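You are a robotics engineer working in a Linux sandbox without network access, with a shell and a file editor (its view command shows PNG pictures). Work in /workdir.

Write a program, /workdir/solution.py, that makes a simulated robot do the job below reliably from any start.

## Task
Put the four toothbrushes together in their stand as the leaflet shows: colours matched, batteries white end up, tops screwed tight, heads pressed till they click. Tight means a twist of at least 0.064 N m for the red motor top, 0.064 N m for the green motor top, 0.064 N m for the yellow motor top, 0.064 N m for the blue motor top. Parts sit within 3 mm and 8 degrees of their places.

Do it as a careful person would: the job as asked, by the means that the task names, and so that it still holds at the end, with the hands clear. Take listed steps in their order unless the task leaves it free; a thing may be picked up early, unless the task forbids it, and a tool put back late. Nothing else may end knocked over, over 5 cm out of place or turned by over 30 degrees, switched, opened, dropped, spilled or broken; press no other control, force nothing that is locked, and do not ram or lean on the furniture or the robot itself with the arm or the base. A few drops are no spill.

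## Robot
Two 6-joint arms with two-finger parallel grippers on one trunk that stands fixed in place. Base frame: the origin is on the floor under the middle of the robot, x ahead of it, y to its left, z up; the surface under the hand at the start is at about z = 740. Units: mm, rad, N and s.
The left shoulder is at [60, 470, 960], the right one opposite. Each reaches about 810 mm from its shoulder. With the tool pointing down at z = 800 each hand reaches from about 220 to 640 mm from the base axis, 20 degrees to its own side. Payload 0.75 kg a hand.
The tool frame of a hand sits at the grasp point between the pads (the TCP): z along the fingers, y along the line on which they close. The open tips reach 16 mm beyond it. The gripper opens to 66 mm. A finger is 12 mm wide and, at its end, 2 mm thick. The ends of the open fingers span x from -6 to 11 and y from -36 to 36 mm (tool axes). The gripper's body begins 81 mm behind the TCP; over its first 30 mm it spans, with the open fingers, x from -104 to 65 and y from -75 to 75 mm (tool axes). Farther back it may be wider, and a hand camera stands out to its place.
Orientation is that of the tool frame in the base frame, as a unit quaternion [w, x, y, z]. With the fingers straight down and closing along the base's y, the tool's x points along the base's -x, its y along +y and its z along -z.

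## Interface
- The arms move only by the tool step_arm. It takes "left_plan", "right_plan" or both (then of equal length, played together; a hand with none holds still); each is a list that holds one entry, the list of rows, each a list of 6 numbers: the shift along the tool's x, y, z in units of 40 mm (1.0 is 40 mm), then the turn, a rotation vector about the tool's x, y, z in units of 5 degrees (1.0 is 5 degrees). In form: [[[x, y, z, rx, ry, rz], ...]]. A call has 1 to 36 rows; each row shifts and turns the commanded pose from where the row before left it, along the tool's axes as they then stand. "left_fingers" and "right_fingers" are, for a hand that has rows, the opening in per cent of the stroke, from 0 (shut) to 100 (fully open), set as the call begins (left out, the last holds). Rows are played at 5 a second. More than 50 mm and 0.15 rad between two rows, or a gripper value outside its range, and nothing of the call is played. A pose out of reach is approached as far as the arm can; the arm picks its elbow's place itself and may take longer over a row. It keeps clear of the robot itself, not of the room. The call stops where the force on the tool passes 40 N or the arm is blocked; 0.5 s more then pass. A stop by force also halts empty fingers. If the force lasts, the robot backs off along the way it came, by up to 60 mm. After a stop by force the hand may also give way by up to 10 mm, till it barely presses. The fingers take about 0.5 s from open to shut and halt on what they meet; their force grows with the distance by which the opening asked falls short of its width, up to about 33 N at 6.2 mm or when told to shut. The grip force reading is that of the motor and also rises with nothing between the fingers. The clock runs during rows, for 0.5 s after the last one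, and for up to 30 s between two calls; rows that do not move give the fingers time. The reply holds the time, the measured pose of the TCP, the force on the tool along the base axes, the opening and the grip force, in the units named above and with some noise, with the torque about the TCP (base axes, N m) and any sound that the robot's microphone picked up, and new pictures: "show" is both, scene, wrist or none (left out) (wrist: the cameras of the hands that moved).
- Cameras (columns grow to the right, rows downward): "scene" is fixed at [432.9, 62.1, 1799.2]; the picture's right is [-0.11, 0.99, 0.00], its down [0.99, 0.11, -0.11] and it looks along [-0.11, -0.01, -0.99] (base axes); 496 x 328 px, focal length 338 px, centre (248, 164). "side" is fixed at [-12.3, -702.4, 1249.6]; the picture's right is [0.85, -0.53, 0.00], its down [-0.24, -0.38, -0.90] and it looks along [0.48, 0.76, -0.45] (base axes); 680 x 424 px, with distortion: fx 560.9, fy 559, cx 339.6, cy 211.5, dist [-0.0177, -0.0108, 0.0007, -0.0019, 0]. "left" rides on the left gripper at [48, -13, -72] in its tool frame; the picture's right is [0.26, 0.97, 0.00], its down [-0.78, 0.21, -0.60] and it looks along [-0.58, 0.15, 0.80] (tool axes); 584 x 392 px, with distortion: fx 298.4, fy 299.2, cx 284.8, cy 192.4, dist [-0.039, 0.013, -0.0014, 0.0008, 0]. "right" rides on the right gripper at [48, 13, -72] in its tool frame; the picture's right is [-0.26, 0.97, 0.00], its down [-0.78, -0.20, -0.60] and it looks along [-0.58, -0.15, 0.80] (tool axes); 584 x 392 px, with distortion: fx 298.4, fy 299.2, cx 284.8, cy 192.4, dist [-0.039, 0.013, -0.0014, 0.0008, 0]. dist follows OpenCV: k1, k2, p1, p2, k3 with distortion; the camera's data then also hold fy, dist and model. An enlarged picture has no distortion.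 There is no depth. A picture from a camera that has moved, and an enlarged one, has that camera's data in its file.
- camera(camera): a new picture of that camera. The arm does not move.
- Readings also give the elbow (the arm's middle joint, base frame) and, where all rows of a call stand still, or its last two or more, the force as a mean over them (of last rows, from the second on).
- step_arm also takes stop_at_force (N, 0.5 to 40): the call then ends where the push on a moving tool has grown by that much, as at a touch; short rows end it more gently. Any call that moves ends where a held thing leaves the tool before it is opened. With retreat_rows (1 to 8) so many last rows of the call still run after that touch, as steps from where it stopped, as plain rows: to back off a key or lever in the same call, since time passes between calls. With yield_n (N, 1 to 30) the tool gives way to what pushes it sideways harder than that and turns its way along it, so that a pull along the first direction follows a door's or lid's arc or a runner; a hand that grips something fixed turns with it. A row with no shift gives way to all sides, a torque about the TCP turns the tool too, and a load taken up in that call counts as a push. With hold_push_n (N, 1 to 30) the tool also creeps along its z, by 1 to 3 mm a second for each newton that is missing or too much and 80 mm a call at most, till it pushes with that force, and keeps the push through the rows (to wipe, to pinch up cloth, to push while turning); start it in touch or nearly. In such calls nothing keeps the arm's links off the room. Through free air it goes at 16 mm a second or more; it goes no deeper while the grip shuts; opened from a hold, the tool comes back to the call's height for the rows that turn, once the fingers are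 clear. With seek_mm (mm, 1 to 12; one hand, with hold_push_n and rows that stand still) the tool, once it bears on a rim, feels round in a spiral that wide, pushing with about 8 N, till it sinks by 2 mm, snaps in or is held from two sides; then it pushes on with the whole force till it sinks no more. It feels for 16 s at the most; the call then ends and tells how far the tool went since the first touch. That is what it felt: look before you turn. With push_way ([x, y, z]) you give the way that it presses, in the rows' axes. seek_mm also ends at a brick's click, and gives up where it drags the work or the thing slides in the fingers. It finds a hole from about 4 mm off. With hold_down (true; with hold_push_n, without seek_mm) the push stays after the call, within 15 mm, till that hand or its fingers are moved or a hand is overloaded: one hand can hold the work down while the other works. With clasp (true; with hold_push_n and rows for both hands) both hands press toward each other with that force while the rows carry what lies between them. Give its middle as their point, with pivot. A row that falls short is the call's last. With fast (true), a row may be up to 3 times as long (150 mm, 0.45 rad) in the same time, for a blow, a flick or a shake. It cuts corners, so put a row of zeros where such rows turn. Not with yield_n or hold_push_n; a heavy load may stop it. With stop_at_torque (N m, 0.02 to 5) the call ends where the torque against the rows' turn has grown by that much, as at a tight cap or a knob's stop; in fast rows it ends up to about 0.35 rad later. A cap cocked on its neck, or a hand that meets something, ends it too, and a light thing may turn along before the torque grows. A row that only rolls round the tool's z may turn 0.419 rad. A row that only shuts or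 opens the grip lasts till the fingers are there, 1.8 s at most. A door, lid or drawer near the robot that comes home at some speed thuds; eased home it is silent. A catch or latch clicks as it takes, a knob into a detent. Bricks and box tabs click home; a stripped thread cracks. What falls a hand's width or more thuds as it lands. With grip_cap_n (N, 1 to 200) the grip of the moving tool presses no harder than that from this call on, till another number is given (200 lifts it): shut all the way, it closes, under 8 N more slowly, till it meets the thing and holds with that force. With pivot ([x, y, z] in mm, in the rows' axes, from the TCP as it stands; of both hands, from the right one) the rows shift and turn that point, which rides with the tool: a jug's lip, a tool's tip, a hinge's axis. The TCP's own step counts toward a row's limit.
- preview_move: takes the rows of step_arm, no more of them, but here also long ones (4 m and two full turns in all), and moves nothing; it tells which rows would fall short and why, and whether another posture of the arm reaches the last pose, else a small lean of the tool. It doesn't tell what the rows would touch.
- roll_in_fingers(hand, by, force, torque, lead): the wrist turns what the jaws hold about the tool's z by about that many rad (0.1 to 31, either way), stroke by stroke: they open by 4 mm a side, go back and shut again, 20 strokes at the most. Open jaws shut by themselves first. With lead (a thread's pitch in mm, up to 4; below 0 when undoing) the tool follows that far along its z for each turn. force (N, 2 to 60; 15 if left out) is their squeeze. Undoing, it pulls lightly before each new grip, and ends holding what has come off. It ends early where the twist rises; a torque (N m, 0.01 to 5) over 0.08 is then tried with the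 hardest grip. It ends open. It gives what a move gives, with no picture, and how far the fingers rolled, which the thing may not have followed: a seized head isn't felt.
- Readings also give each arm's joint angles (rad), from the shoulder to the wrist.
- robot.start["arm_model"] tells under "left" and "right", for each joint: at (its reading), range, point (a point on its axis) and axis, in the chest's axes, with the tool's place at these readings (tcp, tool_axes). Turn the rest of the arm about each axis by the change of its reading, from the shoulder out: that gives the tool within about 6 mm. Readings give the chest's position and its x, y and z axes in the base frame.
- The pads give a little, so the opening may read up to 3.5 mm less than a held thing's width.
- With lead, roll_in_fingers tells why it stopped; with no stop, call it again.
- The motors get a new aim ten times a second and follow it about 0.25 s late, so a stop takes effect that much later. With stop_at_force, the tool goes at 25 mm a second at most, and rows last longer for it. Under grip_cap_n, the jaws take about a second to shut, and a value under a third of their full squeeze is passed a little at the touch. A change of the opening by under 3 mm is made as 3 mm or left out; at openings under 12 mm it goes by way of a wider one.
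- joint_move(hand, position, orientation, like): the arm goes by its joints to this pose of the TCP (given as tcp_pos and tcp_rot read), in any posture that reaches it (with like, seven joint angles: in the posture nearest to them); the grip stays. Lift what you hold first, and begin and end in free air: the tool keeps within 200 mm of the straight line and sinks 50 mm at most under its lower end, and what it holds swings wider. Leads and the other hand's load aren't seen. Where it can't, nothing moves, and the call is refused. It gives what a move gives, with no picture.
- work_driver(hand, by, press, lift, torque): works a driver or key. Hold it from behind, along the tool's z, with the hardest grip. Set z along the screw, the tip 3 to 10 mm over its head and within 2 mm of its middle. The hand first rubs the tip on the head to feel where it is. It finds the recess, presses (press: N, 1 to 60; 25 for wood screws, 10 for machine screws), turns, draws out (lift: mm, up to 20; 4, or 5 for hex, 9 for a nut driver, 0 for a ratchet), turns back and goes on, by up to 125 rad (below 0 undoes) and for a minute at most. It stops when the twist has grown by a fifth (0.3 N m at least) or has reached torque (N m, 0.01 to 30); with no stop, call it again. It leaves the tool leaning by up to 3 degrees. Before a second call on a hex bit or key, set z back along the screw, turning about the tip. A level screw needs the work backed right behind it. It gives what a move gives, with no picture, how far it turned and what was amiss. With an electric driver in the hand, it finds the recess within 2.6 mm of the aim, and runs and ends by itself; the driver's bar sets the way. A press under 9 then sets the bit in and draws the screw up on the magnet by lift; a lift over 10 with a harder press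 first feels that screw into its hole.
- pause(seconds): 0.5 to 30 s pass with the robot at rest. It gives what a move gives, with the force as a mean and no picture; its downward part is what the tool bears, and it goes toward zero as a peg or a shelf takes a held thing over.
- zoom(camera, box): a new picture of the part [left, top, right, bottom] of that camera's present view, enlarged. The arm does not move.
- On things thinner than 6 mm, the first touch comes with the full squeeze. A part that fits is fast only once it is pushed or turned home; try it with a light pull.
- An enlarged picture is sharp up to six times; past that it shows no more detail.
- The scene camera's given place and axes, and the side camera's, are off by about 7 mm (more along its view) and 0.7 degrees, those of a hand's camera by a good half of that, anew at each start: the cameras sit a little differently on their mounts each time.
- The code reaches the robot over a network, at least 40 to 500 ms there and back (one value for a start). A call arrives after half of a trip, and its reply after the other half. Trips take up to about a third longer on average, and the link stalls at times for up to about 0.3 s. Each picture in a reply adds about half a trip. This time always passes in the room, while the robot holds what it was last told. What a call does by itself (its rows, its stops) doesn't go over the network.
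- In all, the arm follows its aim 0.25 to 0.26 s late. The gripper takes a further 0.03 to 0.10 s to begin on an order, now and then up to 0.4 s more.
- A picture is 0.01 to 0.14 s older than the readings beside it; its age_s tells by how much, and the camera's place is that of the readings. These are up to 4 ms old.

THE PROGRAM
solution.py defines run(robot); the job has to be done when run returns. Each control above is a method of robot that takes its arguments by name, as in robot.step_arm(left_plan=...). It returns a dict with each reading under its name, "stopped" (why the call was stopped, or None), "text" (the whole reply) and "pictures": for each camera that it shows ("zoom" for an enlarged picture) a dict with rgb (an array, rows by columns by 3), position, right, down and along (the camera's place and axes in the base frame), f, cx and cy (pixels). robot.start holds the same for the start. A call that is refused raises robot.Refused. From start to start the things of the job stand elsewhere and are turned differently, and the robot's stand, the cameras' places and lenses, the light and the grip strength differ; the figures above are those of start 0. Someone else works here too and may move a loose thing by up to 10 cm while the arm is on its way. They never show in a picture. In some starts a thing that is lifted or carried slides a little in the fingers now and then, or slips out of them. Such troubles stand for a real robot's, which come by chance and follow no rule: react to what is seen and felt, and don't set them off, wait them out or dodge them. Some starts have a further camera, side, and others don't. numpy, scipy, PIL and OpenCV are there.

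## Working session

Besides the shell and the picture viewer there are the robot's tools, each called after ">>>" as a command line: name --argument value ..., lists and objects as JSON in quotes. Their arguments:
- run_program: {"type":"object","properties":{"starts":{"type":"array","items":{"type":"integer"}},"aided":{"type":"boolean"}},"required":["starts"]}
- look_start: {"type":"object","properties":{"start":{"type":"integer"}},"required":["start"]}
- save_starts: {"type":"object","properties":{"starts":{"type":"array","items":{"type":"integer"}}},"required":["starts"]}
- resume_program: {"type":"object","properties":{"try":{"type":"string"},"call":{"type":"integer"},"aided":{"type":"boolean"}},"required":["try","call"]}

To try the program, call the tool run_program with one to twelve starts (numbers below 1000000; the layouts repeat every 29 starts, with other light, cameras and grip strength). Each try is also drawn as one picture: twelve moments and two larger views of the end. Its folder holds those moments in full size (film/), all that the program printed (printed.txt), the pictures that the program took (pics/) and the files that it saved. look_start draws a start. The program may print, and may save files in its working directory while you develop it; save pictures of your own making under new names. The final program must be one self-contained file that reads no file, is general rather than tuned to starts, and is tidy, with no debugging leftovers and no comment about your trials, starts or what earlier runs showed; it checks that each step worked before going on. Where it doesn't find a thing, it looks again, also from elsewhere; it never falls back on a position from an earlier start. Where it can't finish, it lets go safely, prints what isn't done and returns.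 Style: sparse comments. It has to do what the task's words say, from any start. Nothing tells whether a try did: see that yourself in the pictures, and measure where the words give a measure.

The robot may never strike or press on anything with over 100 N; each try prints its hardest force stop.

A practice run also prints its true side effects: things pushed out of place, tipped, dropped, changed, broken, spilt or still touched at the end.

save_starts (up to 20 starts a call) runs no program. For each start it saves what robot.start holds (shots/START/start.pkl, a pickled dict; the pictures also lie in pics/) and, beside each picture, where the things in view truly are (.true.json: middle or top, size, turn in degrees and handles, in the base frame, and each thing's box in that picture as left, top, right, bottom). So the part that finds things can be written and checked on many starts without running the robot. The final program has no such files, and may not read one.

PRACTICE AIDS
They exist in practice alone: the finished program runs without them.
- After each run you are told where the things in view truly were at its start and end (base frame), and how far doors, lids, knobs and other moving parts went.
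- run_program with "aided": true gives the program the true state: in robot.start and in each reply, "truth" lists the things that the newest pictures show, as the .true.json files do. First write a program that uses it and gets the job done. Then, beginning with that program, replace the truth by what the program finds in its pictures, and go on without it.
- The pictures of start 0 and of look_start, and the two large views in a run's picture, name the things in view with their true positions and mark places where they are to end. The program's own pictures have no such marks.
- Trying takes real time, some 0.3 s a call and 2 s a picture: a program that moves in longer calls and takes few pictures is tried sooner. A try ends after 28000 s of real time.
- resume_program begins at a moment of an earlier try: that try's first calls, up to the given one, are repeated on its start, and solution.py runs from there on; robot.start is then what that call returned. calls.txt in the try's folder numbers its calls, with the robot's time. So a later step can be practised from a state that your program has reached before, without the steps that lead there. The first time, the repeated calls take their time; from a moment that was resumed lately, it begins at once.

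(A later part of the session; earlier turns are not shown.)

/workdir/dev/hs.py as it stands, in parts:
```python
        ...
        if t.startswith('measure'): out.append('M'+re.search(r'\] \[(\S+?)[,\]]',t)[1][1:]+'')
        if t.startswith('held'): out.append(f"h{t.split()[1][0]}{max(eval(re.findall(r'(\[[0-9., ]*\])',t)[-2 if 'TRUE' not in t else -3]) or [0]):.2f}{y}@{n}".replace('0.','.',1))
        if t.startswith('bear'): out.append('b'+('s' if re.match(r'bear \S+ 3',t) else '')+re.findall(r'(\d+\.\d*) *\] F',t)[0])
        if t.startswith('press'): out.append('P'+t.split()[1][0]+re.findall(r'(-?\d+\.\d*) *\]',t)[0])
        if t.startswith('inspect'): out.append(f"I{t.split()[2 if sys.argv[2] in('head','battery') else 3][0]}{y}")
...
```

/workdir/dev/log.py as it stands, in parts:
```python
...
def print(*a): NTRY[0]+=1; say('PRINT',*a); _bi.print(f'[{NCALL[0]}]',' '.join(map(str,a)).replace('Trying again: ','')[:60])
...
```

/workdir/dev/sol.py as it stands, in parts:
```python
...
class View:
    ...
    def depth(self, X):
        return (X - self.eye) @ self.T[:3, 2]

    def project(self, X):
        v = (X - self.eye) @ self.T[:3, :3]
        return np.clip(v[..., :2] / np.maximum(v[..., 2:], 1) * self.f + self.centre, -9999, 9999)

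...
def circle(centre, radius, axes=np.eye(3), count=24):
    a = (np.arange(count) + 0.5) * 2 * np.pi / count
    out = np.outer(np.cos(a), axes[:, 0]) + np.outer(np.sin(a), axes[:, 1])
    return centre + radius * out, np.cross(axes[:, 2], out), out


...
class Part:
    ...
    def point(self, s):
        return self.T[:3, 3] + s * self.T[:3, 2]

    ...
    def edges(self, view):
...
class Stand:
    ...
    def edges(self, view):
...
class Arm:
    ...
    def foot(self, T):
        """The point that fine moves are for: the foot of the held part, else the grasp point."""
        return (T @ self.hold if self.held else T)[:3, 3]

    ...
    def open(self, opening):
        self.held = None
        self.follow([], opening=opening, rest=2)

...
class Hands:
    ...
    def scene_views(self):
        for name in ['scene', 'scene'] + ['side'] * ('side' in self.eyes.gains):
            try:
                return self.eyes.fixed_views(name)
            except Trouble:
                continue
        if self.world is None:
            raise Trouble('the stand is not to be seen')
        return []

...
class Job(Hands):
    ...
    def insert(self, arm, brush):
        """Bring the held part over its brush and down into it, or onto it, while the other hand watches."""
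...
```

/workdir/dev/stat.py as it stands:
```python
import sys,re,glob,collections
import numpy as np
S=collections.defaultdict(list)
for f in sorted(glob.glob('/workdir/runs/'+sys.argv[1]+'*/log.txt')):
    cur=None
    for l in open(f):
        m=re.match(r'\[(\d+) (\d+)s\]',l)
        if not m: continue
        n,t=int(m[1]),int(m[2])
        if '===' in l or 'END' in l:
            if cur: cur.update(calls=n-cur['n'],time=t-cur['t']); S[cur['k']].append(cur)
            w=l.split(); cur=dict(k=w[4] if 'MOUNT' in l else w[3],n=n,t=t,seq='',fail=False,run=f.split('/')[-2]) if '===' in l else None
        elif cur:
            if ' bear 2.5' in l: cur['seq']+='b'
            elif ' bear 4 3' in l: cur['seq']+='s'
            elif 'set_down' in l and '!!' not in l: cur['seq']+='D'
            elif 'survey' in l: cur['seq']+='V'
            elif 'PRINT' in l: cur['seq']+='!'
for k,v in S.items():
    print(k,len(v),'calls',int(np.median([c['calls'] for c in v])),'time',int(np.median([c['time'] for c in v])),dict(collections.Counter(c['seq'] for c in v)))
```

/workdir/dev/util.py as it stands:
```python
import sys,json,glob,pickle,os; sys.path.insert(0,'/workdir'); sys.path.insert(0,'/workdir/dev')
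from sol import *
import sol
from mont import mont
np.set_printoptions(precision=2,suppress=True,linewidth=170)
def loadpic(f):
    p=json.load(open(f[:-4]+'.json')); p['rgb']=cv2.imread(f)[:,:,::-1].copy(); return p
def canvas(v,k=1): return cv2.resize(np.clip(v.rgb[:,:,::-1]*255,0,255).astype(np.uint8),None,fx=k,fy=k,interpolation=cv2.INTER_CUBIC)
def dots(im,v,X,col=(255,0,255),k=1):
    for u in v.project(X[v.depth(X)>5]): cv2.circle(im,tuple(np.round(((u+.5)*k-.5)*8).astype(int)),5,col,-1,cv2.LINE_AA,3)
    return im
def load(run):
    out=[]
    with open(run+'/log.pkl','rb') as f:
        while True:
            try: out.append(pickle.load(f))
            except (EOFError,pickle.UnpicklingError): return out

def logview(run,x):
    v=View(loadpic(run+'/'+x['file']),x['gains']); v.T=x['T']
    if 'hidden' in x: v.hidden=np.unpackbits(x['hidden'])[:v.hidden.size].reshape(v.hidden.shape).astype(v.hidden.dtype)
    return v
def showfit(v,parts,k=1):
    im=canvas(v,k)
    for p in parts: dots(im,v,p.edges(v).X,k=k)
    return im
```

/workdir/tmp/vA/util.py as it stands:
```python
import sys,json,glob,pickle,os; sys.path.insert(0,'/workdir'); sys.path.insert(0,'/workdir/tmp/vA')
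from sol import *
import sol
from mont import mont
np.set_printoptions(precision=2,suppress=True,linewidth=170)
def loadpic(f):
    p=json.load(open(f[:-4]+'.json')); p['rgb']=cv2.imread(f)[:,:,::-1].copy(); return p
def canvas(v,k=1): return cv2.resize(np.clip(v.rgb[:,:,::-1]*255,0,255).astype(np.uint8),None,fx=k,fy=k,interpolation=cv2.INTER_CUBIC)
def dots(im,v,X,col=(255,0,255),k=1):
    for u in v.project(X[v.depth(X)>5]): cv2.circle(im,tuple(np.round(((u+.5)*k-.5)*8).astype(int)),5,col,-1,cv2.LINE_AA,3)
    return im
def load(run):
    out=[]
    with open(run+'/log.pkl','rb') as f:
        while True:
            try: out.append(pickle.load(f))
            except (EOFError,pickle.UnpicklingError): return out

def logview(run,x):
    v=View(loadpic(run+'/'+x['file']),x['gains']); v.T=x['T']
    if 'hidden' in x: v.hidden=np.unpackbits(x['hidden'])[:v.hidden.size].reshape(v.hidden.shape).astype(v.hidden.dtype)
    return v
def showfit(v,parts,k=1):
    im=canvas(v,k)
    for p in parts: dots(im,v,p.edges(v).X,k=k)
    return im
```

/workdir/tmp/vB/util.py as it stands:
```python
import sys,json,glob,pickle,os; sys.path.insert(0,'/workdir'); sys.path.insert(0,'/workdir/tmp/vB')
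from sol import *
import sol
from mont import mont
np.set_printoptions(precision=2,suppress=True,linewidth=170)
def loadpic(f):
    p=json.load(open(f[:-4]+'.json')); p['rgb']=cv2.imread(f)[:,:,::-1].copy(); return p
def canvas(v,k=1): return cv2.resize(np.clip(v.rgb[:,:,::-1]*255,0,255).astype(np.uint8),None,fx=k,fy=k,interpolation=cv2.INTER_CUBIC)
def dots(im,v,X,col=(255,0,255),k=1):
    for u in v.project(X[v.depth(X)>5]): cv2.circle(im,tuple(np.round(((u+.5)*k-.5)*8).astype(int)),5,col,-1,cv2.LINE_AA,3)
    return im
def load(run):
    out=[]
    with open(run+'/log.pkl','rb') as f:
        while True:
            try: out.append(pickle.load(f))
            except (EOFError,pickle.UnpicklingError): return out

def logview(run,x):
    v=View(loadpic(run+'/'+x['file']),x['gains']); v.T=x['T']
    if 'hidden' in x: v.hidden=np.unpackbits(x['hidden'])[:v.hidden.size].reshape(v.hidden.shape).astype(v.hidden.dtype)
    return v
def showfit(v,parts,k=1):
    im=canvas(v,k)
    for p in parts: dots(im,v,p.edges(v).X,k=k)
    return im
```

```bash
cd /workdir && python3 - <<'E'
s=open('dev/hs.py').read()
import re
a=s.index("        if t.startswith('held')"); b=s.index("        if t.startswith('bear')")
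s=s[:a]+"""        if t.startswith('held'):
            L=re.findall(r'\\[([^\\[\\]]*)\\]',t); out.append(f"h{t.split()[1][0]}{max([float(x) for x in L[2].split(',') if x] or [0]):.2f}{y}@{n}".replace('0.','.',1))
"""+s[b:]
open('dev/hs.py','w').write(s)
E
python3 dev/hs.py 033 head | cut -c1-300 | tail -n +9 | sed 's/d is not//g; s/where it was./W/g'
```

```text
 1080 G: r0/0s10S ! W !tep failed every time. !he yellow brush: head. !the green brush: head.
118 
 717 B: r10/10s10 M.92 hT.42t0y-90@728 hT.37t0y-90@731 b146.5 ! now the measured one. hF.34t0y-90@748 hF.28t0y-90@749 b16.4 
 754 B: r30/30s11 ! W 
 755 B: r60/60s14 M.17 r70/70s15 hF.34t0y-90@788 hF.28t0y-90@791 !t seen in the fingers. hT.67t0y-90@794 hT.63t0y-90@795 b9.7 
 800 B: r-90/-90s16 M.09 r70/70s15 M.17 r60/60s14 hT.63t0y-90@812 hT.60t0y-90@815 b148.5 bs148.4 hT.64t0y-90@825 b149.6 bs149.7 hT.60t0y-90@833 hT.61t0y-90@837 b148.6 bs148.8 hT.66t0y-90@848 b148.4 bs148.6 hF.34t0y-90@857 hF.35t0y-90@860 !t seen in the fingers. hF.26t0y-90@863 hF.35t0y-90@864 b2. 
 869 B: r30/30s13 M.7 r30/30s11 hT.37t0y-90@881 hT.43t0y-90@884 b143.8 PT-10.2 ITt0y-90 ! in its place. 
 899 B: r-50/-50s12 M.73 PF-3.8 ITt0y-90 l0/0s10 
 921 R: M.2 l0/0s10 hF.33t1y-92@931 hT.49t0y-92@934 b145.7 PT-10.7 ITt1y-78 ! in its place. 
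 945 R: l20/20s10 M.63 PF-5.2 ITt1y-93 l10/10s10 
 971 G: M.24 l10/10s10 hT.45t1y-90@982 hT.52t1y-90@985 b145. PT-9.8 ITt0y-87 r20/20s10 
 999 Y: M.72 r20/20s10 hT.36t0y-87@1011 hT.44t0y-87@1014 b148.6 bs148.3 hT.45t0y-87@1026 b149.4 bs149.4 hT.41t0y-87@1036 hF.34t0y-87@1040 b148.6 bs148.6 hF.33t0y-87@1052 b148.5 bs148.1 hT.42t0y-87@1060 hT.45t0y-87@1064 b144.5 PF-0.9 IFt0y-87 ! in its place. 
 1090 Y: r40/40s12 ! W 
 1113 Y: r40/40s12 ! W 
 1135 Y: r40/40s12 ! W 
 1199 Y:
120 
 860 B: r10/10s10 M.91 hF.35t0y-90@873 hF.33t0y-90@876 !t seen in the fingers. hT.58t0y-90@879 hT.57t0y-90@880 b15.3 
 885 B: r30/30s11 ! W 
 886 B: r30/30s11 ! W 
 908 B: r30/30s11 ! W 
 930 B: r30/30s11 ! W 
 973 B: r30/30s11 ! W !tep failed every time. ! the blue brush: head. !he yellow brush: head. !the green brush: head. !n the red brush: head.
121 
 726 B: r10/10s10 ! W 
 728 B: r20/20s10 ! W 
 749 B: r10/10s10 M.92 hT.38t1y-91@782 hT.39t1y-87@785 b143. PT-8.1 ITt0y-85 r60/60s14 
 800 R: M.17 r60/60s14 hT.59t1y-87@809 hT.56t1y-90@812 b149.6 bs150. hT.52t1y-90@821 b144.8 PT-10. ITt1y-87 l0/0s10 
 855 G: M.91 l0/0s10 hT.47t0y-90@867 hT.59t2y-90@870 b142.8 PT-8.4 ITt1y-92 r30/30s11 
 882 Y: ! W 
 884 Y: r30/30s11 ! W 
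 905 Y: r60/60s14S ! W 
 926 Y: r30/30s11 ! W 
 948 Y: r30/30s11 ! W 
 969 Y: r30/30s11 ! W !tep failed every time. !he yellow brush: head.
122 
 896 B: r10/10s10 M.93 hT.40t0y-90@908 hT.44t0y-90@911 b148.6 bs149. hT.56t0y-90@923 b147.9 bs147.5 hT.53t0y-90@934 hT.47t0y-90@938 b139.2 PT-9.1 ITt0y-90 ! in its place. 
 955 B: r30/30s11 M.49 PF-4.3 ITt0y-90 ! in its place. 
 977 B: r-50/-50s12 M.78 PF-3.1 ITt0y-90 l10/10s10 
 1000 R: M.85 l10/10s10 hT.46t0y-91@1012 hT.60t1y-93@1015 b144.1 PT-8.9 ITt1y-93 r50/50s12 
 1031 G: M.38 r50/50s12 hF.38t1y-93@1044 hT.38t1y-93@1047 b136.4 PF-112.8 IFt0y-93 ! in its place. 
 1072 G: l20/20s10 M.83 hT.46t1y-90@1107 hT.44t1y-91@1110 b144. PT-8.1 ITt1y-90 r90/90s16 
 1145 Y: ! W 
 1146 Y: r20/20s10 ! W 
 1168 Y: ! brush is to be found. 
 1231 Y: r20/20s10 ! W 
 1253 Y: r20/20s10 ! W 
 1317 Y: r20/20s10 ! W !tep failed every time. !he yellow brush: head.
123 
 893 B: r40/40s13 ! W 
 895 B: r20/20s10 M.91 hF.37t0y-91@928 hT.37t0y-91@931 b145.3 PT-10.2 ITt0y-91 r10/10s10S 
 947 R: M.15 r10/10s10S hT.57t0y-91@956 hT.61t0y-91@957 b7.4 l40/40s12 M.54 r60/60s14 M.5 hT.58t0y-91@979 hT.63t0y-91@983 b149.2 bs149.1 hT.60t0y-91@994 b149.5 bs149.4 hF.35t0y-91@1004 hF.35t0y-91@1007 !t seen in the fingers. hF.35t0y-91@1011 hF.33t0y-91@1012 b5.6 
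 1017 R: r60/60s14 M.67 hT.56t0y-91@1028 hT.55t0y-91@1031 b150.6 bs150.3 hT.58t0y-91@1042 b150.3 bs150.5 hF.30t0y-91@1050 hF.29t0y-91@1053 !t seen in the fingers. hF.30t0y-91@1056 hF.37t0y-91@1057 b8.6 
 1062 R: r60/60s14 M.56 hT.60t0y-91@1073 hT.66t0y-91@1076 b145.2 PT-10.7 ITt0y-91 ! in its place. 
 1091 R: l0/0s10 M.33 l-10/-10s10 PF-12.9 ITt0y-91 l0/0s10 
 1135 G: M.91 l0/0s10 hT.43t1y-91@1148 hT.53t1y-90@1151 b149.8 bs140.9 PT-6.2 ITt1y-91 r30/30s11 
 1230 Y: ! W 
 1231 Y: r50/50s12 ! W 
 1253 Y: ! brush is to be found. 
 1316 Y: r30/30s11 ! W 
 1359 Y:
124 
 1062 B: r20/20s10 ! W 
 1063 B: ! way to take the head. 
 1084 B: ! way to take the head. 
 1084 B: ! way to take the head. 
 1084 B: ! way to take the head. 
 1084 B: ! way to take the head. !tep failed every time. ! the blue brush: head. !he yellow brush: head. !the green brush: head. !n the red brush: head.
125 
 958 B: r20/20s10 M.87 hT.49t0y-90@969 hT.49t0y-90@972 b145.8 PT-11.1 ITt0y-90 ! in its place. 
 989 B: r40/40s12 ! W 
 990 B: r10/10s10 ! W 
 1011 B: r40/40s12 ! W 
 1032 B: r40/40s12 ! W 
 1053 B: r40/40s12 ! W !tep failed every time. ! the blue brush: head. !he yellow brush: head. !the green brush: head. !n the red brush: head.
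127 
 770 B: r20/20s10 M.9 hT.42t0y-90@782 hT.40t0y-90@786 b136.7 PF-0.7 IFt0y-90 ! in its place. 
 810 B: r50/50s12 ! W 
 832 B: l50/50s12 M.41 l30/30s11 M.58 l50/50s12 ! W 
 859 B: r40/40s12 ! W 
 881 B: r40/40s12 ! W 
 902 B: r80/80s16 ! W !tep failed every time. ! the blue brush: head. !he yellow brush: head. !the green brush: head. !n the red brush: head.
```

```bash
cd /workdir && cat dev/fv.py; export OMP_NUM_THREADS=1; python3 dev/fv.py 033_start117 0.75 4 761:held 764:held 824:held 827:held 849:held 853:held
```

```text
# fv.py RUN SCALE COLS n[:tag] ...  shows logged fits
from util import *
run=glob.glob('/workdir/runs/'+sys.argv[1]+'*')[0]; L=load(run); k=float(sys.argv[2]); cols=int(sys.argv[3]); ims=[]
for a in sys.argv[4:]:
    n,_,tag=a.partition(':')
    if tag=='pic':
        im=cv2.imread(run+'/pics/'+[x for x in L if x['kind']=='call' and x['n']==int(n)][0]['file']); cv2.putText(im,a,(5,20),0,.6,(255,255,255),2); ims.append(im); continue
    for x in L:
        if x['kind']=='fit' and x['n']==int(n) and (x['tag']==tag or not tag and x['tag']!='held0'):
            v=logview(run,x); im=showfit(v,x['parts']); cv2.putText(im,f"{n} {x['tag']}",(5,20),0,.6,(255,255,255),2); ims.append(im)
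ims=[cv2.resize(i,(int(584*k),int(392*k)),interpolation=cv2.INTER_AREA) for i in ims]
while len(ims)%cols: ims.append(0*ims[0])
cv2.imwrite('/workdir/tmp/m.png',np.vstack([np.hstack(ims[i:i+cols]) for i in range(0,len(ims),cols)]))
```

View /workdir/tmp/m.png

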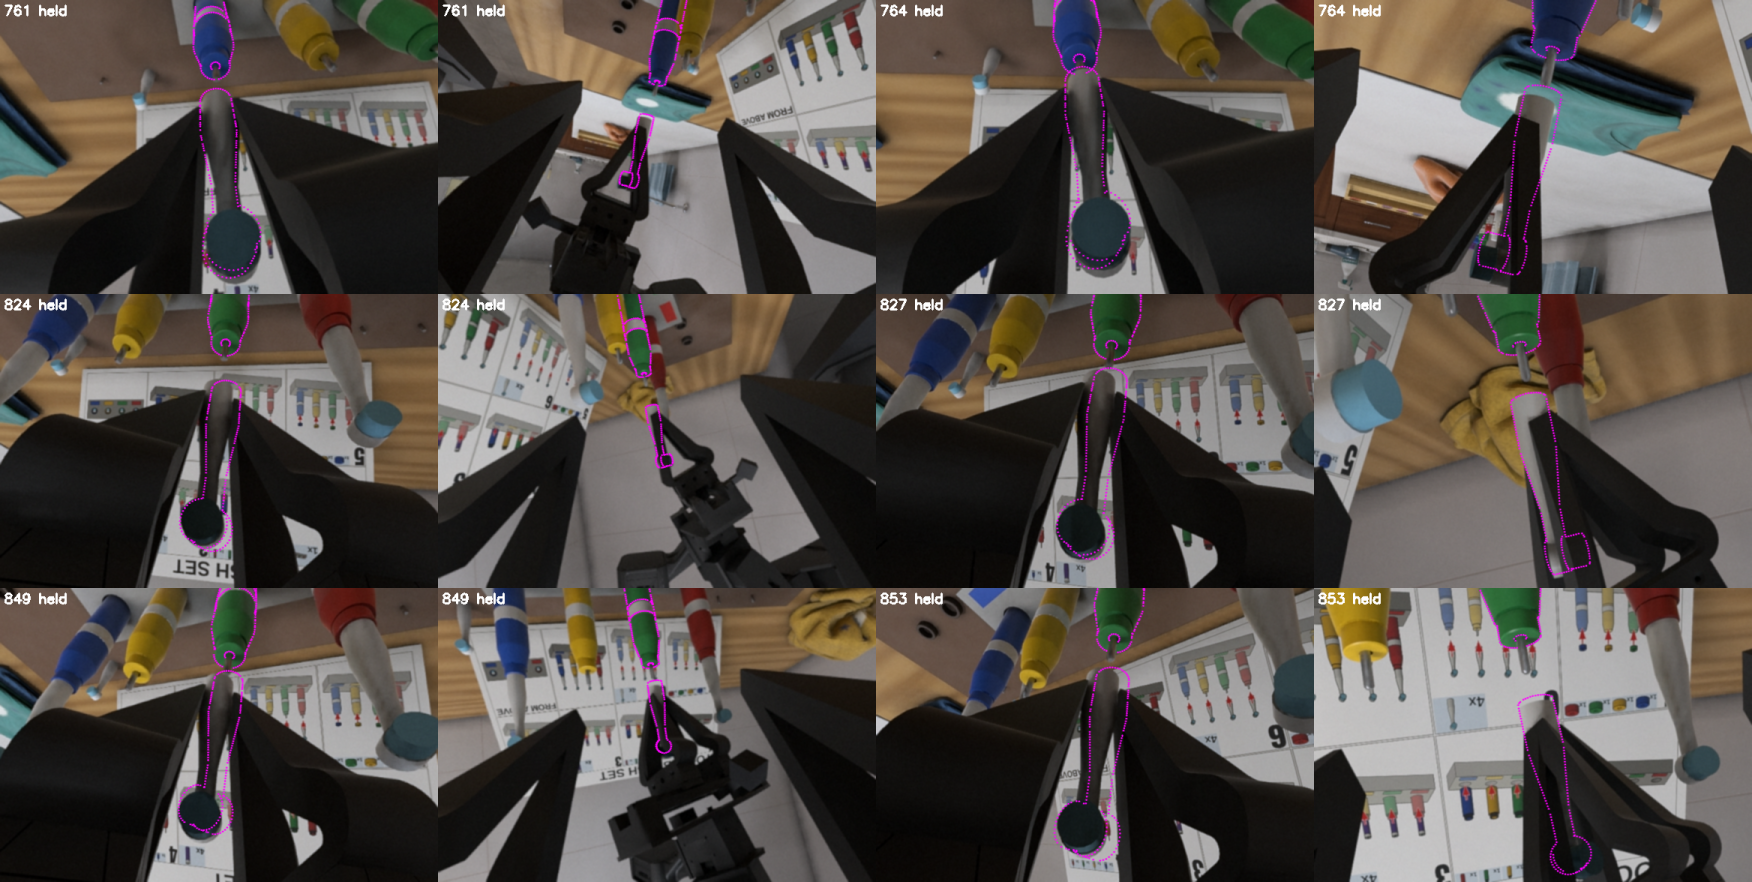

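```bash
cd /workdir && cat src/20_vision.py
```

```text
# ---------------------------------------------------------------- pictures

# hue, half width of the hue band, least saturation
HUES = {'red': (1, 12, 0.5), 'green': (132, 28, 0.36), 'blue': (222, 17, 0.42),
        'yellow': (48, 9, 0.52), 'purple': (270, 26, 0.3), 'cyan': (196, 22, 0.2),
        'towel': (44, 8, 0.6), 'shirt': (188, 28, 0.4)}
TINTS = {'red': (1, -0.8, -0.2), 'green': (-0.8, 1, -0.2), 'blue': (-0.7, -0.3, 1),
         'yellow': (0, 1, -1), 'purple': (0, -1, 1), 'cyan': (-1.5, 0.5, 1),
         'light': (0, 0.2, 0.8), 'dark': (-0.4, -0.4, -0.2)}


def shade(rgb, name):
    """A measure that is higher on things of this colour than on their usual backgrounds."""
    if name == 'vivid':
        return 1 - rgb.min(-1) / (rgb.max(-1) + 0.03)
    return np.log(np.maximum(rgb, 0) + 0.04) @ np.float32(TINTS[name])


class View:
    """An undistorted picture, the pose of its camera and maps of the colours in it."""

    def __init__(self, picture, gains):
        rgb = picture['rgb']
        self.f = picture['f']
        self.centre = np.array([picture['cx'], picture['cy']]) - 0.5
        self.size = np.array(rgb.shape[1::-1])
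        if 'dist' in picture:
            ideal = np.array([[self.f, 0, self.centre[0]], [0, self.f, self.centre[1]], [0, 0, 1]])
            real = ideal.copy()
            real[1, 1] = picture['fy']
            grid = cv2.initUndistortRectifyMap(real, np.array(picture['dist'], float), None, ideal,
                                               rgb.shape[1::-1], cv2.CV_32FC1)
            rgb = cv2.remap(rgb, *grid, cv2.INTER_CUBIC, borderMode=cv2.BORDER_REPLICATE)
        self.rgb = cv2.GaussianBlur(rgb.astype(np.float32), (0, 0), 0.7) * np.float32(gains / 255)
        self.T = self.given = camera_pose(picture)
        self.gains, self.doubt = gains, 2.25 * np.eye(3)
        self.hidden = np.zeros(rgb.shape[:2], np.uint8)
        self.maps, self.slip, self.share = {}, np.zeros(3), 0

    @property
    def eye(self):
        return self.T[:3, 3]

    def balance(self, grey):
        self.gains = self.gains * grey.mean() / grey
        self.rgb, self.maps = self.rgb * np.float32(grey.mean() / grey), {}

    def map(self, name):
        if name not in self.maps:
            hue, sat, val = cv2.split(cv2.cvtColor(self.rgb, cv2.COLOR_RGB2HSV))
            if name == 'light':
                m = ramp(sat, 0.24, 0.14) * ramp(val, 0.18, 0.28)
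            else:
                middle, width, least = HUES[name]
                off = np.abs((hue - middle + 180) % 360 - 180)
                m = (ramp(off, width + 2.5, width - 2.5) * ramp(sat, least - 0.07, least + 0.07)
                     * ramp(val, 0.11, 0.16))
            self.maps[name] = m.astype(np.float32)
        return self.maps[name]

    def depth(self, X):
        return (X - self.eye) @ self.T[:3, 2]

    def project(self, X):
        v = (X - self.eye) @ self.T[:3, :3]
        return np.clip(v[..., :2] / np.maximum(v[..., 2:], 1) * self.f + self.centre, -9999, 9999)

    def cast(self, uv, z):
        """The points at height z that these pixels show."""
        ray = np.insert((np.asarray(uv) - self.centre) / self.f, 2, 1, -1) @ self.T[:3, :3].T
        return self.eye + ray * (z - self.eye[2]) / np.minimum(ray[..., 2:], -1e-3)

    def frames(self, uv, margin):
        return ((uv > margin) & (uv < self.size - 1 - margin)).all(-1)

    def shows(self, uv, margin=3):
        return self.frames(uv, margin) & (self.at(self.hidden, uv) == 0)

    def at(self, image, uv):
        x, y = np.moveaxis(np.clip(uv + 0.5, 0, self.size - 1).astype(int), -1, 0)
        return image[y, x]

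    def paint(self, mask, X, grow=0):
        """Fill the convex outline of the points X in a mask."""
        X = X[self.depth(X) > 4]
        if len(X) > 2:
            hull = cv2.convexHull(np.round(self.project(X) * 8).astype(np.int32))
            cv2.fillConvexPoly(mask, hull, 1, shift=3)
            if grow:
                cv2.polylines(mask, [hull], True, 1, int(2 * grow + 1), shift=3)


def camera_pose(picture):
    U, _, V = np.linalg.svd(np.array([picture['right'], picture['down'], picture['along']]).T)
    return pose(U @ V, picture['position'])


def sample(image, uv):
    return cv2.remap(image, uv.astype(np.float32), None, cv2.INTER_LINEAR,
                     borderMode=cv2.BORDER_REPLICATE)


class Edges:
    """Points on a model's edges: place, direction of the edge, the way out, the map inside."""

    def __init__(self, pieces):
        pieces = [(X, t, out, np.full(len(X), name, 'U8')) for X, t, out, name in pieces]
        self.X, self.along, self.out, self.name = (
            np.concatenate([np.broadcast_to(p[k], p[0].shape) if k < 3 else p[k] for p in pieces])
            for k in range(4))

    def keep(self, chosen):
        self.X, self.along = self.X[chosen], self.along[chosen]
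        self.out, self.name = self.out[chosen], self.name[chosen]
        return self

    def normals(self, eye):
        m = unit(np.cross(self.along, self.X - eye))
        return m * np.where(dot(m, self.out) < 0, -1, 1)[:, None]

    def search(self, view, reach, about):
        """Seek each edge within reach pixels. Gives the offsets of those that were found, their
        change with a twist of the model, and the number that should have been seen."""
        self.keep(view.shows(view.project(self.X), 4) & (view.depth(self.X) > 20))
        if not len(self.X):
            return np.zeros(0), np.zeros((0, 6)), 0
        uv, m = view.project(self.X), self.normals(view.eye)
        n = m @ view.T[:3, :2]
        scale = view.f / view.depth(self.X) / norm(n)
        n = unit(n)
        deep = int(np.clip(1.5 * scale.mean(), 3, 10))
        t = np.arange(-int(reach) - deep, int(reach) + 4.0)
        lines = uv[:, None] + t[:, None] * n[:, None]
        beside = n[:, None, ::-1] * [1.5, -1.5]
        C = sum(sample(view.rgb, lines + k * beside) for k in (-1, 0, 1)) / 3
        F = np.zeros(lines.shape[:2], np.float32)
        for name in set(self.name):
            F[self.name == name] = shade(C[self.name == name], name)
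        inside = np.mean([F[:, deep - k:-3 - k] for k in range(2, deep + 1)], 0)
        step = np.sqrt(norm(C[:, deep + 1:-2] - C[:, deep - 1:-4]))
        step *= ramp(inside - F[:, deep + 2:-1] / 2 - F[:, deep + 3:] / 2, 0.04, 0.25)
        t = t[deep:-3]
        offset = t[np.argmax(step * np.exp(-0.3 * (t / reach) ** 2), 1)]
        for _ in range(2):
            across = offset[:, None] + np.arange(-2.5, 2.6, 0.5)
            C = sample(view.rgb, uv[:, None] + across[..., None] * n[:, None])
            inner, outer = C[:, :1], C[:, -1:]
            share = dot(C - outer, inner - outer) / (dot(inner - outer, inner - outer) + 1e-9)
            offset = offset + np.clip(np.clip(share, 0, 1).sum(1) / 2 - 2.75, -1, 1)
        found = (step.max(1) > 0.15) & view.shows(uv + offset[:, None] * n, 4)
        J = np.c_[m, np.cross(self.X - about, m)] * scale[:, None]
        return offset[found], J[found], len(uv)


def circle(centre, radius, axes=np.eye(3), count=24):
    a = (np.arange(count) + 0.5) * 2 * np.pi / count
    out = np.outer(np.cos(a), axes[:, 0]) + np.outer(np.sin(a), axes[:, 1])
    return centre + radius * out, np.cross(axes[:, 2], out), out


def rectangle(T, x0, x1, y0, y1, z, spacing):
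    sides = []
    corners = np.array([[x0, y0, z], [x1, y0, z], [x1, y1, z], [x0, y1, z]], float)
    for a, b in zip(corners, np.roll(corners, -1, 0)):
        t = np.linspace(0, 1, int(norm(b - a) / spacing) + 3)[1:-1, None]
        along = unit(b - a)
        sides.append((apply(T, a + t * (b - a)), T[:3, :3] @ along, T[:3, :3] @ np.cross(along, UP)))
    return sides


def robust(offset, spread):
    return (1 + (offset / spread) ** 2) ** -2.0
```

```bash
cd /workdir && for s in 120 121 122 123 124 125; do echo "## $s"; grep " found " runs/033_start$s/log.txt | head -4 | python3 -c "
import sys,re
for l in sys.stdin: print(l[:l.index(' of ')+6], re.findall(r'head(\[.*?\]t\d+)',l))"; done; export OMP_NUM_THREADS=1; ./lv 033_start121 726 729 | cut -c1-160;  ./lv 033_start124 1060 1063 | cut -c1-160; python3 - <<'E'
import sys; sys.path.insert(0,'dev')
from util import *
ims=[]
for s,n in((121,728),(121,884),(121,905),(122,1146),(123,895),(123,1231),(124,1063),(120,886),(125,990),(118,755),(117,1018),(127,832)):
    run=f'/workdir/runs/033_start{s}'; L=load(run); x=[x for x in L if x['kind']=='call' and x['n']<=n and x['file']][-1]
    im=cv2.imread(run+'/pics/'+x['file']); cv2.putText(im,f"{s} {x['n']}",(5,20),0,.6,(0,255,255),2); ims.append(cv2.resize(im,(438,294),interpolation=cv2.INTER_AREA))
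cv2.imwrite('tmp/m.png',np.vstack([np.hstack(ims[i:i+4]) for i in range(0,12,4)]))
E
```

```text
## 120
[43 126s] found 19 of 20 ['[ 501 -170  785]t0', '[503 239 785]t0', '[ 502 -110  785]t0']
[907 2206s]  found 2 of 4  ['[ 499 -110  785]t0', '[ 524 -380  775]t0']
[929 2280s]  found 4 of 4  ['[500 240 785]t0', '[ 498 -110  785]t0', '[ 536 -418  775]t0', '[ 378 -322  775]t1']
[951 2353s]  found 0 of 4
 []
## 121
[43 120s] found 20 of 20 ['[ 512 -119  785]t0', '[ 511 -179  785]t0', '[516 290 785]t0', '[517 229 785]t0']
[119 332s]  found 18 of 18 ['[ 511 -119  785]t0', '[515 229 785]t0', '[ 510 -179  785]t0', '[516 290 785]t0']
[553 1373s]  found 9 of 9  ['[ 512 -119  785]t0', '[516 290 785]t0', '[ 510 -179  785]t0', '[ 516 -408  775]t0']
[748 1807s]  found 3 of 4  ['[ 510 -179  785]t0', '[ 511 -120  785]t0', '[ 528 -416  775]t0']
## 122
[43 120s] found 19 of 20 ['[ 558 -239  785]t0', '[ 558 -178  785]t0', '[559 170 785]t1']
[1094 2264s]  found 1 of 2  ['[558 229 785]t0']
[1145 2374s] found 1 of 1  ['[ 623 -522  750]t93']
[1167 2440s]  found 1 of 1  ['[ 592 -470  775]t0']
## 123
[48 143s] found 18 of 20 ['[483 -60 785]t0', '[ 483 -120  785]t0']
[677 1572s]  found 9 of 9  ['[ 484 -120  785]t0', '[ 506 -359  775]t0', '[484 -59 785]t0', '[ 531 -360  775]t0']
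[916 2172s]  found 2 of 4  ['[483 -59 785]t0', '[ 484 -119  785]t0']
[1135 2725s] found 1 of 2  ['[484 347 785]t0']
## 124
[43 122s] found 16 of 20 []
[1062 2364s] found 4 of 4  ['[ 555 -222  785]t0', '[ 553 -163  785]t0', '[ 591 -450  775]t0', '[555 243 785]t0']
[1084 2436s]  found 4 of 4  ['[555 247 785]t1', '[ 553 -222  785]t0', '[ 553 -162  785]t0', '[ 586 -509  749]t89']
## 125
[43 135s] found 20 of 20 ['[ 570 -207  785]t0', '[576 263 785]t0', '[577 200 785]t0', '[ 571 -146  785]t0']
[1010 2541s]  found 4 of 4  ['[ 590 -447  775]t0', '[ 561 -150  785]t0', '[ 573 -446  775]t0', '[ 615 -448  775]t0']
[1031 2622s]  found 4 of 4  ['[ 570 -148  785]t0', '[576 264 785]t0', '[ 603 -454  775]t0', '[575 203 785]t0']
[1052 2702s]  found 1 of 4  ['[ 586 -452  775]t0']
[726 1743s]   align left [-0.5  1.4 -2.4] [0.66]
[726 1743s]  inspect yellow ring True [ 0.4  0.1 -3.7] [ -0.1  -0.2 -37.3] [0.53, 0.27, 0.23, 0.23] TRUE [436.0, 29.0, 889.0] t0 y-108.0
[726 1743s] plan head right cost 4.32 take 10 give 10 open 24.10 tip s 10.11 
[726 1743s] === MOUNT head blue brush
[726 1743s]  plan head right cost 4.32 take 10 give 10 open 24.10 tip s 10.11 
[728 1754s]  view 787_right unlocated
[728 1754s]   refind head False [ 516.3 -408.   774.5]
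[728 1754s]   refind head False [ 516.3 -408.   774.5]
[728 1754s]   !! measure the head is not where it was
[728 1754s]  !! mount the head is not where it was
[728 1754s] PRINT Trying again: the head is not where it was.
[728 1754s] let_go
[728 1754s] === MOUNT head blue brush
[728 1754s]  survey
[729 1760s]   view 788_right innov [-0.4 -2.2 -0.6] nudge [-0.4 -2.  -0.6]
[1062 2364s] found 4 of 4 head[ 555 -222  785]t0 head[ 553 -163  785]t0 head[ 591 -450  775]t0 head[555 243 785]t0
[1062 2364s] plan head right cost 3.96 take 20 give 20 open 24.10 tip s 10.42 
[1062 2364s] === MOUNT head blue brush
[1062 2364s]  plan head right cost 3.96 take 20 give 20 open 24.10 tip s 10.42 
[1063 2381s]  view 1130_right unlocated
[1063 2381s]   refind head False [ 591.  -449.6  774.5]
[1063 2381s]   refind head False [ 591.  -449.6  774.5]
[1063 2381s]   !! measure the head is not where it was
[1063 2381s]  !! mount the head is not where it was
[1063 2381s] PRINT Trying again: the head is not where it was.
[1063 2381s] let_go
[1063 2381s] === MOUNT head blue brush
[1063 2381s]  survey
```

View /workdir/tmp/m.png

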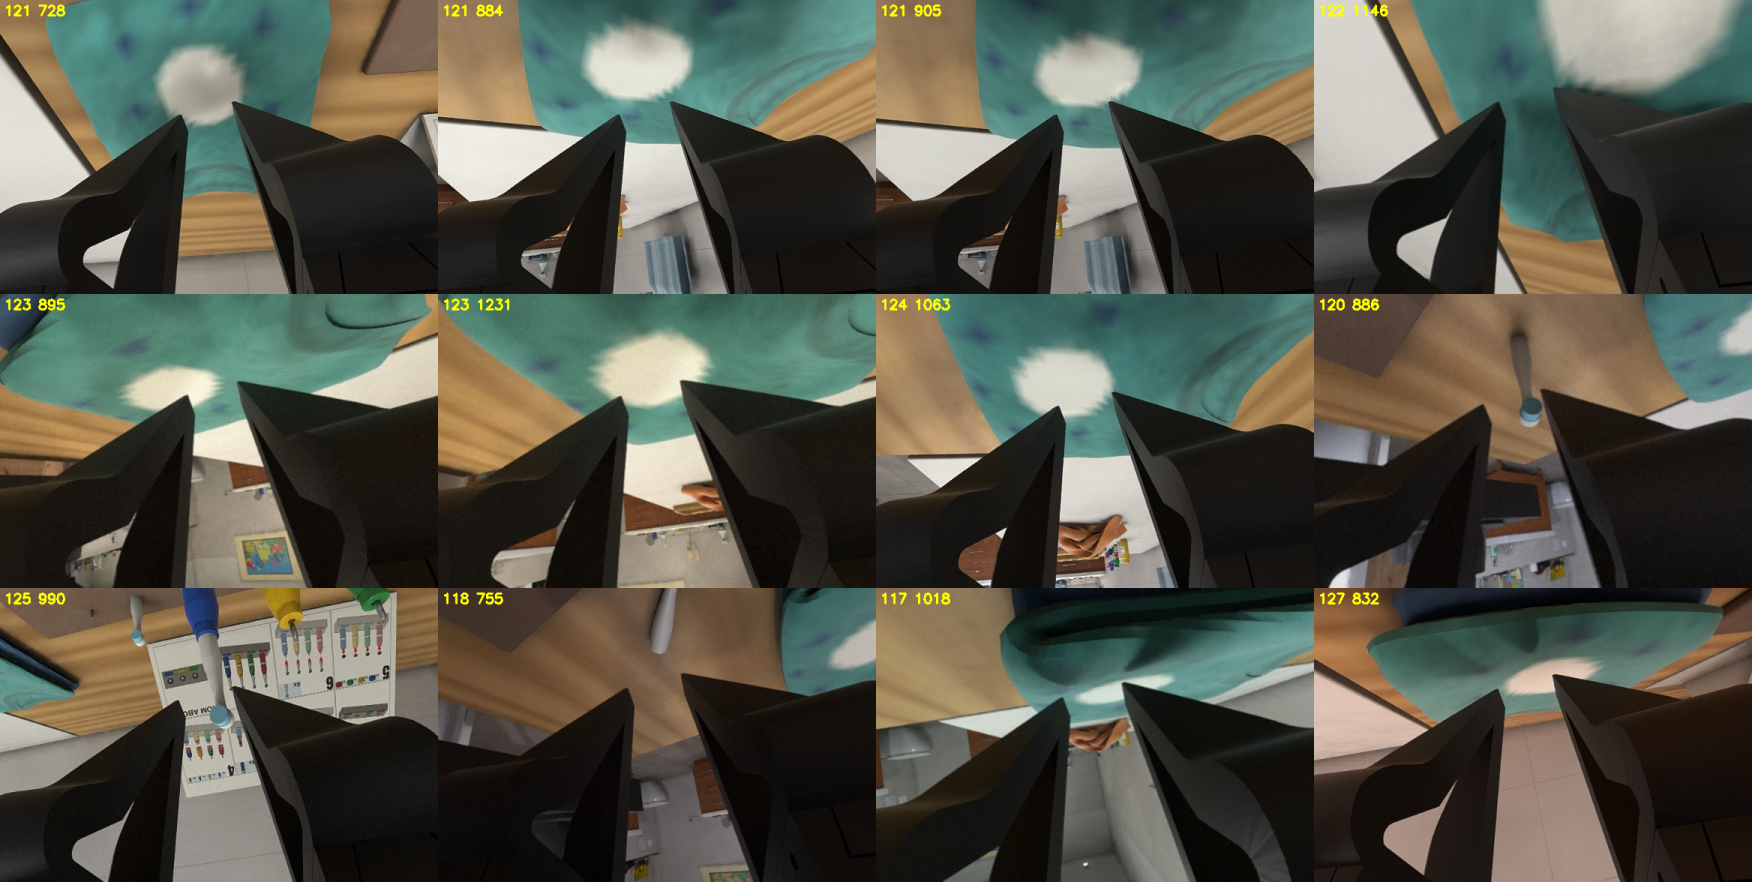

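```bash
cd /workdir && export OMP_NUM_THREADS=1; cat > dev/foot.py <<'E'
# foot.py kind which(0 own,1 spy) run:n ...
from util import *
ims=[]
for a in sys.argv[2:]:
    s,n=a.split(':'); run=glob.glob(f'/workdir/runs/*{s}')[-1]; L=load(run)
    x=[x for x in L if x['kind']=='fit' and x['tag']=='held' and x['n']==int(n)][int(sys.argv[1])]
    v=logview(run,x); p=x['parts'][0]; raw=cv2.imread(run+'/'+x['file']); k=v.f/v.depth(p.point(0)); c=v.project(p.point(3)); z=9/k
    M=np.array([[z,0,110-z*c[0]],[0,z,150-z*c[1]]]); im=cv2.warpAffine(raw,M,(220,300),flags=cv2.INTER_CUBIC)
    h=cv2.warpAffine(v.hidden*255,M,(220,300)); cv2.drawContours(im,cv2.findContours(np.uint8(h>127),cv2.RETR_LIST,cv2.CHAIN_APPROX_SIMPLE)[0],-1,(0,160,255),1)
    for q in x['parts']:
        for u in v.project(q.edges(v).X): cv2.circle(im,tuple((M@[*u,1]).round().astype(int)),1,(255,0,255),-1)
    cv2.putText(im,a[-9:],(3,14),0,.45,(0,255,255),1); ims.append(im)
ims+=[0*ims[0]]*(-len(ims)%8); cv2.imwrite('/workdir/tmp/m.png',np.vstack([np.hstack(ims[i:i+8]) for i in range(0,len(ims),8)]))
E
python3 dev/foot.py 1 t117:764 t117:799 t117:827 t117:914 t118:731 t118:791 t118:815 t118:884 t118:934 t118:1014 t118:1040 t120:876 t121:785 t121:812 t121:870 t122:911 t122:1047 t122:1110 t123:931 t123:983 t123:1031 t123:1151 t125:972 t127:786
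```

```text
(no output)
```

View /workdir/tmp/m.png

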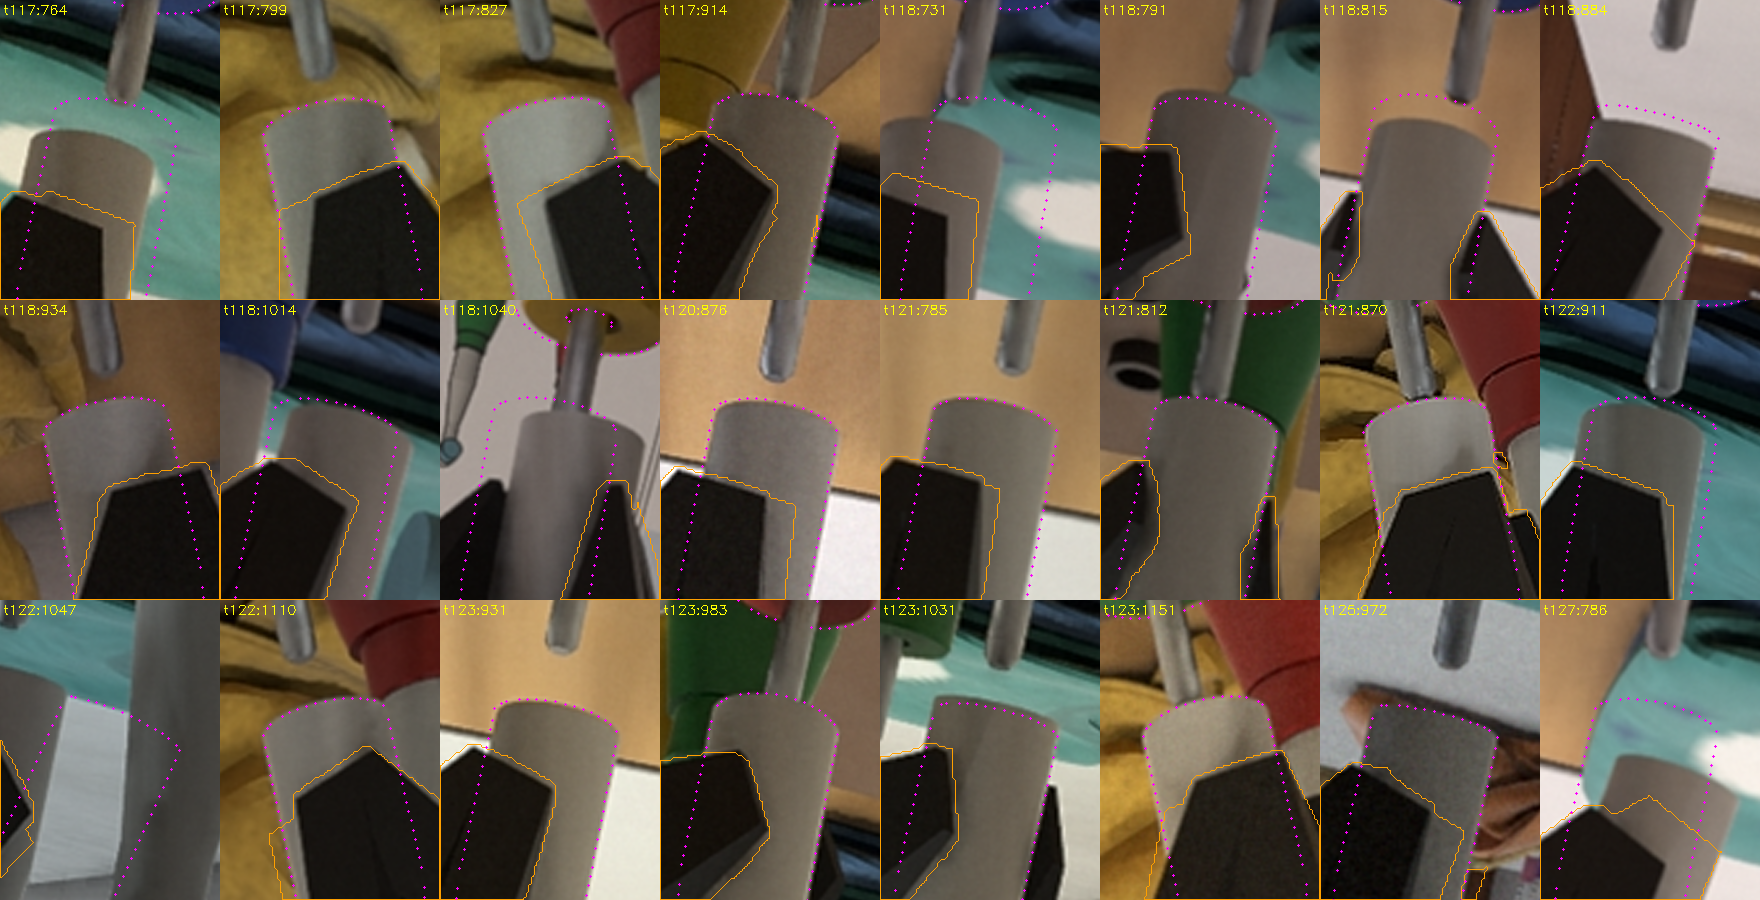

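```bash
cd /workdir && ./lv 033_start116 322 329 "view" | cut -c1-210; echo ...; ./lv 033_start116 378 442 "view\|settle" | cut -c1-210
```

```text
[323 730s]  measure red top True moved [ 2.3 -2.7 -0.5] tilt 89 nudge [ 0.   0.  -1.2] [0.89, 0.21, 0.89, 0.89, 0.41, 0.89, 0.89, 0.89] TRUE [538.0, 276.0, 763.0] t91 y-171.0
[323 730s]  plan red top left cost 5.02 take -70 give -70 open 36.00 tip s 26.58 
[324 733s]  settle [ 3.2 -0.2  3.8] n 1 bend 0.79
[328 737s]   !! settle the left hand does not get to its place
[328 737s]  !! mount the left hand does not get to its place
[328 737s] PRINT Trying again: the left hand does not get to its place.
[328 737s] let_go
[329 739s] === MOUNT top red brush
[329 739s]  plan red top left cost 5.86 take -50 give -50 open 36.00 tip s 26.14 
...
[379 816s]   watch right from [-137. -132.    9.]
[380 816s]   align right [0. 0. 0.] [0.11]
[380 816s]   align left [0. 0. 0.] [0.0]
[380 816s]   held True foot [-0.7  0.1  0.8] turn [0.  0.2 0. ] [0.86] [0.77, 0.93] TRUE [430.0, 94.0, 902.0] t7 y103.0
[380 816s]   draw way [0.7 0.7 0. ] lean 7.00
[384 819s]   align left [-4.5 -0.5  0.7] [0.59]
[384 819s]   align right [0. 0. 0.] [0.18]
[384 819s]   held True foot [ 0.8 -0.4 -0.9] turn [-0.   0.1 -0.9] [0.82] [0.79, 0.82] TRUE [431.0, 97.0, 891.0] t7 y103.0
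[393 829s]   align left [0. 0. 0.] [0.29]
[393 829s]   align right [0. 0. 0.] [0.17]
[393 829s]   held True foot [ 0.1 -0.1 -0.1] turn [ 0.2  0.1 -0.8] [0.84] [0.77, 0.88] TRUE [435.0, 98.0, 890.0] t7 y104.0
[398 838s]   bear 2.50  moved [  3.9   4.8 -11.5] foot [ 1.  -0.4 72.1] F [-1.8, 1.3, 6.4] Tq [0.03, 0.03, 0.08]
[400 838s]   align left [0. 0. 0.] [0.23]
[400 838s]   align right [0. 0. 0.] [0.41]
[400 838s]   held True foot [0.6 0.4 0.3] turn [ 0.1 -0.2 -0.5] [0.69] [0.57, 0.76] TRUE [439.0, 101.0, 868.0] t0 y106.0
[403 842s]   align right [0. 0. 0.] [0.11]
[406 855s]   watch left from [ 19. 176.  72.]
[407 855s]   align left [0. 0. 0.] [0.09]
[408 863s]   watch left from [-120. -125.   70.]
[409 863s]   align left [0. 0. 0.] [0.08]
[411 874s]   watch right from [ -22. -206.   81.]
[412 874s]   align right [0. 0. 0.] [0.1]
[412 874s]  inspect red top False [0. 0. 0.] [ 0.   0.  -0.7] [0.03, 0.02, 0.02, 0.01] TRUE [479.0, 150.0, 763.0] t91 y-167.0
[412 874s]  !! mount the red top is not in its place
[412 874s] PRINT Trying again: the red top is not in its place.
[412 874s] let_go
[412 874s] === MOUNT top red brush
[412 874s]  survey
[433 922s]  found 11 of 11 yellow top[ 530 -273  764]t89 green top[628 252 753]t92 head[ 504 -235  785]t0 head[ 503 -176  785]t0 head[ 551 -468  775]t0 head[ 533 -472  775]t0 blue ring[ 491 -388  744]t0 yellow 
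[433 922s]  plan red top left cost 13.94 take 70 give 70 open 32.00 tip s 9.63 
[435 945s]  measure red top True moved [-1.5  0.8 -0.5] tilt 89 nudge [0.  0.  1.1] [0.96, 0.96, 0.86, 0.96, 0.96, 0.49, 0.96, 0.21] TRUE [479.0, 150.0, 763.0] t91 y-167.0
[435 945s]  plan red top left cost 6.68 take -50 give -50 open 34.00 tip s 32.50 
[437 954s]  measure red top True moved [-0.6  2.3 -0.5] tilt 90 nudge [ 0.   0.  -0.7] [0.65, 0.62, 0.18, 0.1, 0.17, 0.22, 0.82, 0.27] TRUE [480.0, 150.0, 763.0] t91 y-167.0
[437 954s]  plan red top left cost 6.32 take -50 give -50 open 34.00 tip s 32.50 
[441 960s]   > ['stopped in row 1 (left hand): the force on the tool passed its limit at 42 N (the readings are from after the stop); the commanded pose is now the mea']
[441 960s]  !! mount stopped in row 1 (left hand): the force on the tool passed its limit at 42 N (the readings are from after the stop); the commanded pose is now the measured one
[441 960s] PRINT Trying again: stopped in row 1 (left hand): the force on the tool passed its limit at 42 N (the readings are from after the stop); the commanded pose is now the measured one.
[441 960s] let_go
[441 960s] === MOUNT top red brush
[441 960s]  plan red top left cost 9.08 take -30 give -30 open 34.00 tip s 30.94 
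```

```bash
cd /workdir && python3 dev/stat.py 033 2>&1 | cut -c1-420 | tail -24
```

```text
handle 51 calls 25 time 68 {'b': 29, 'bs': 14, 'bsbs!D': 1, 'bsb': 2, 'bsbsbs': 1, '!': 1, 'VDb': 1, 'b!': 1, 'Dbs': 1}
battery 52 calls 24 time 53 {'b': 44, 'bsb': 1, 'bs!D': 1, 'bsbsbsbsbsbs!D': 5, 'bsbsbsbsbsbs!D!!!!!': 1}
top 48 calls 29 time 56 {'b': 25, '!': 4, 'b!': 1, 'V!': 1, '!!!!!!': 1, 'bb': 5, 'bbs': 3, 'bbs!D': 1, 'Vb': 1, 'bs': 1, 'bbsb': 1, '!DD': 1, 'Vbsbs': 1, 'bbsbsb': 1, 'bbbs': 1}
run_down 40 calls 30 time 74 {'': 39, '!': 1}
tighten 48 calls 28 time 62 {'': 39, '!': 8, '!!!!!!': 1}
ring 39 calls 24 time 52 {'b': 27, 'bs': 3, 'bV': 2, '!': 1, 'bsb': 2, '!D': 2, 'bsbs': 2}
head 81 calls 22 time 70 {'b': 5, 'bsbsb!': 2, 'Vbsbsbsb!': 1, 'VV!': 4, 'V!': 21, 'V!!!!': 1, 'b!D': 1, '!': 13, 'V!D': 1, 'bsbsbsbs!D': 1, 'b!': 6, '': 3, 'bsbsbsbsb!': 1, 'VVV!': 4, 'V': 3, '!D': 1, 'V!!!!!!': 3, 'Vb': 2, 'bsbV': 1, 'V!!!': 1, 'VbV': 1, 'VVV!!!': 1, 'Dbsbs!D': 1, 'bsbs!D': 1, 'bsVVV': 1, '!!!!!!': 1}
```

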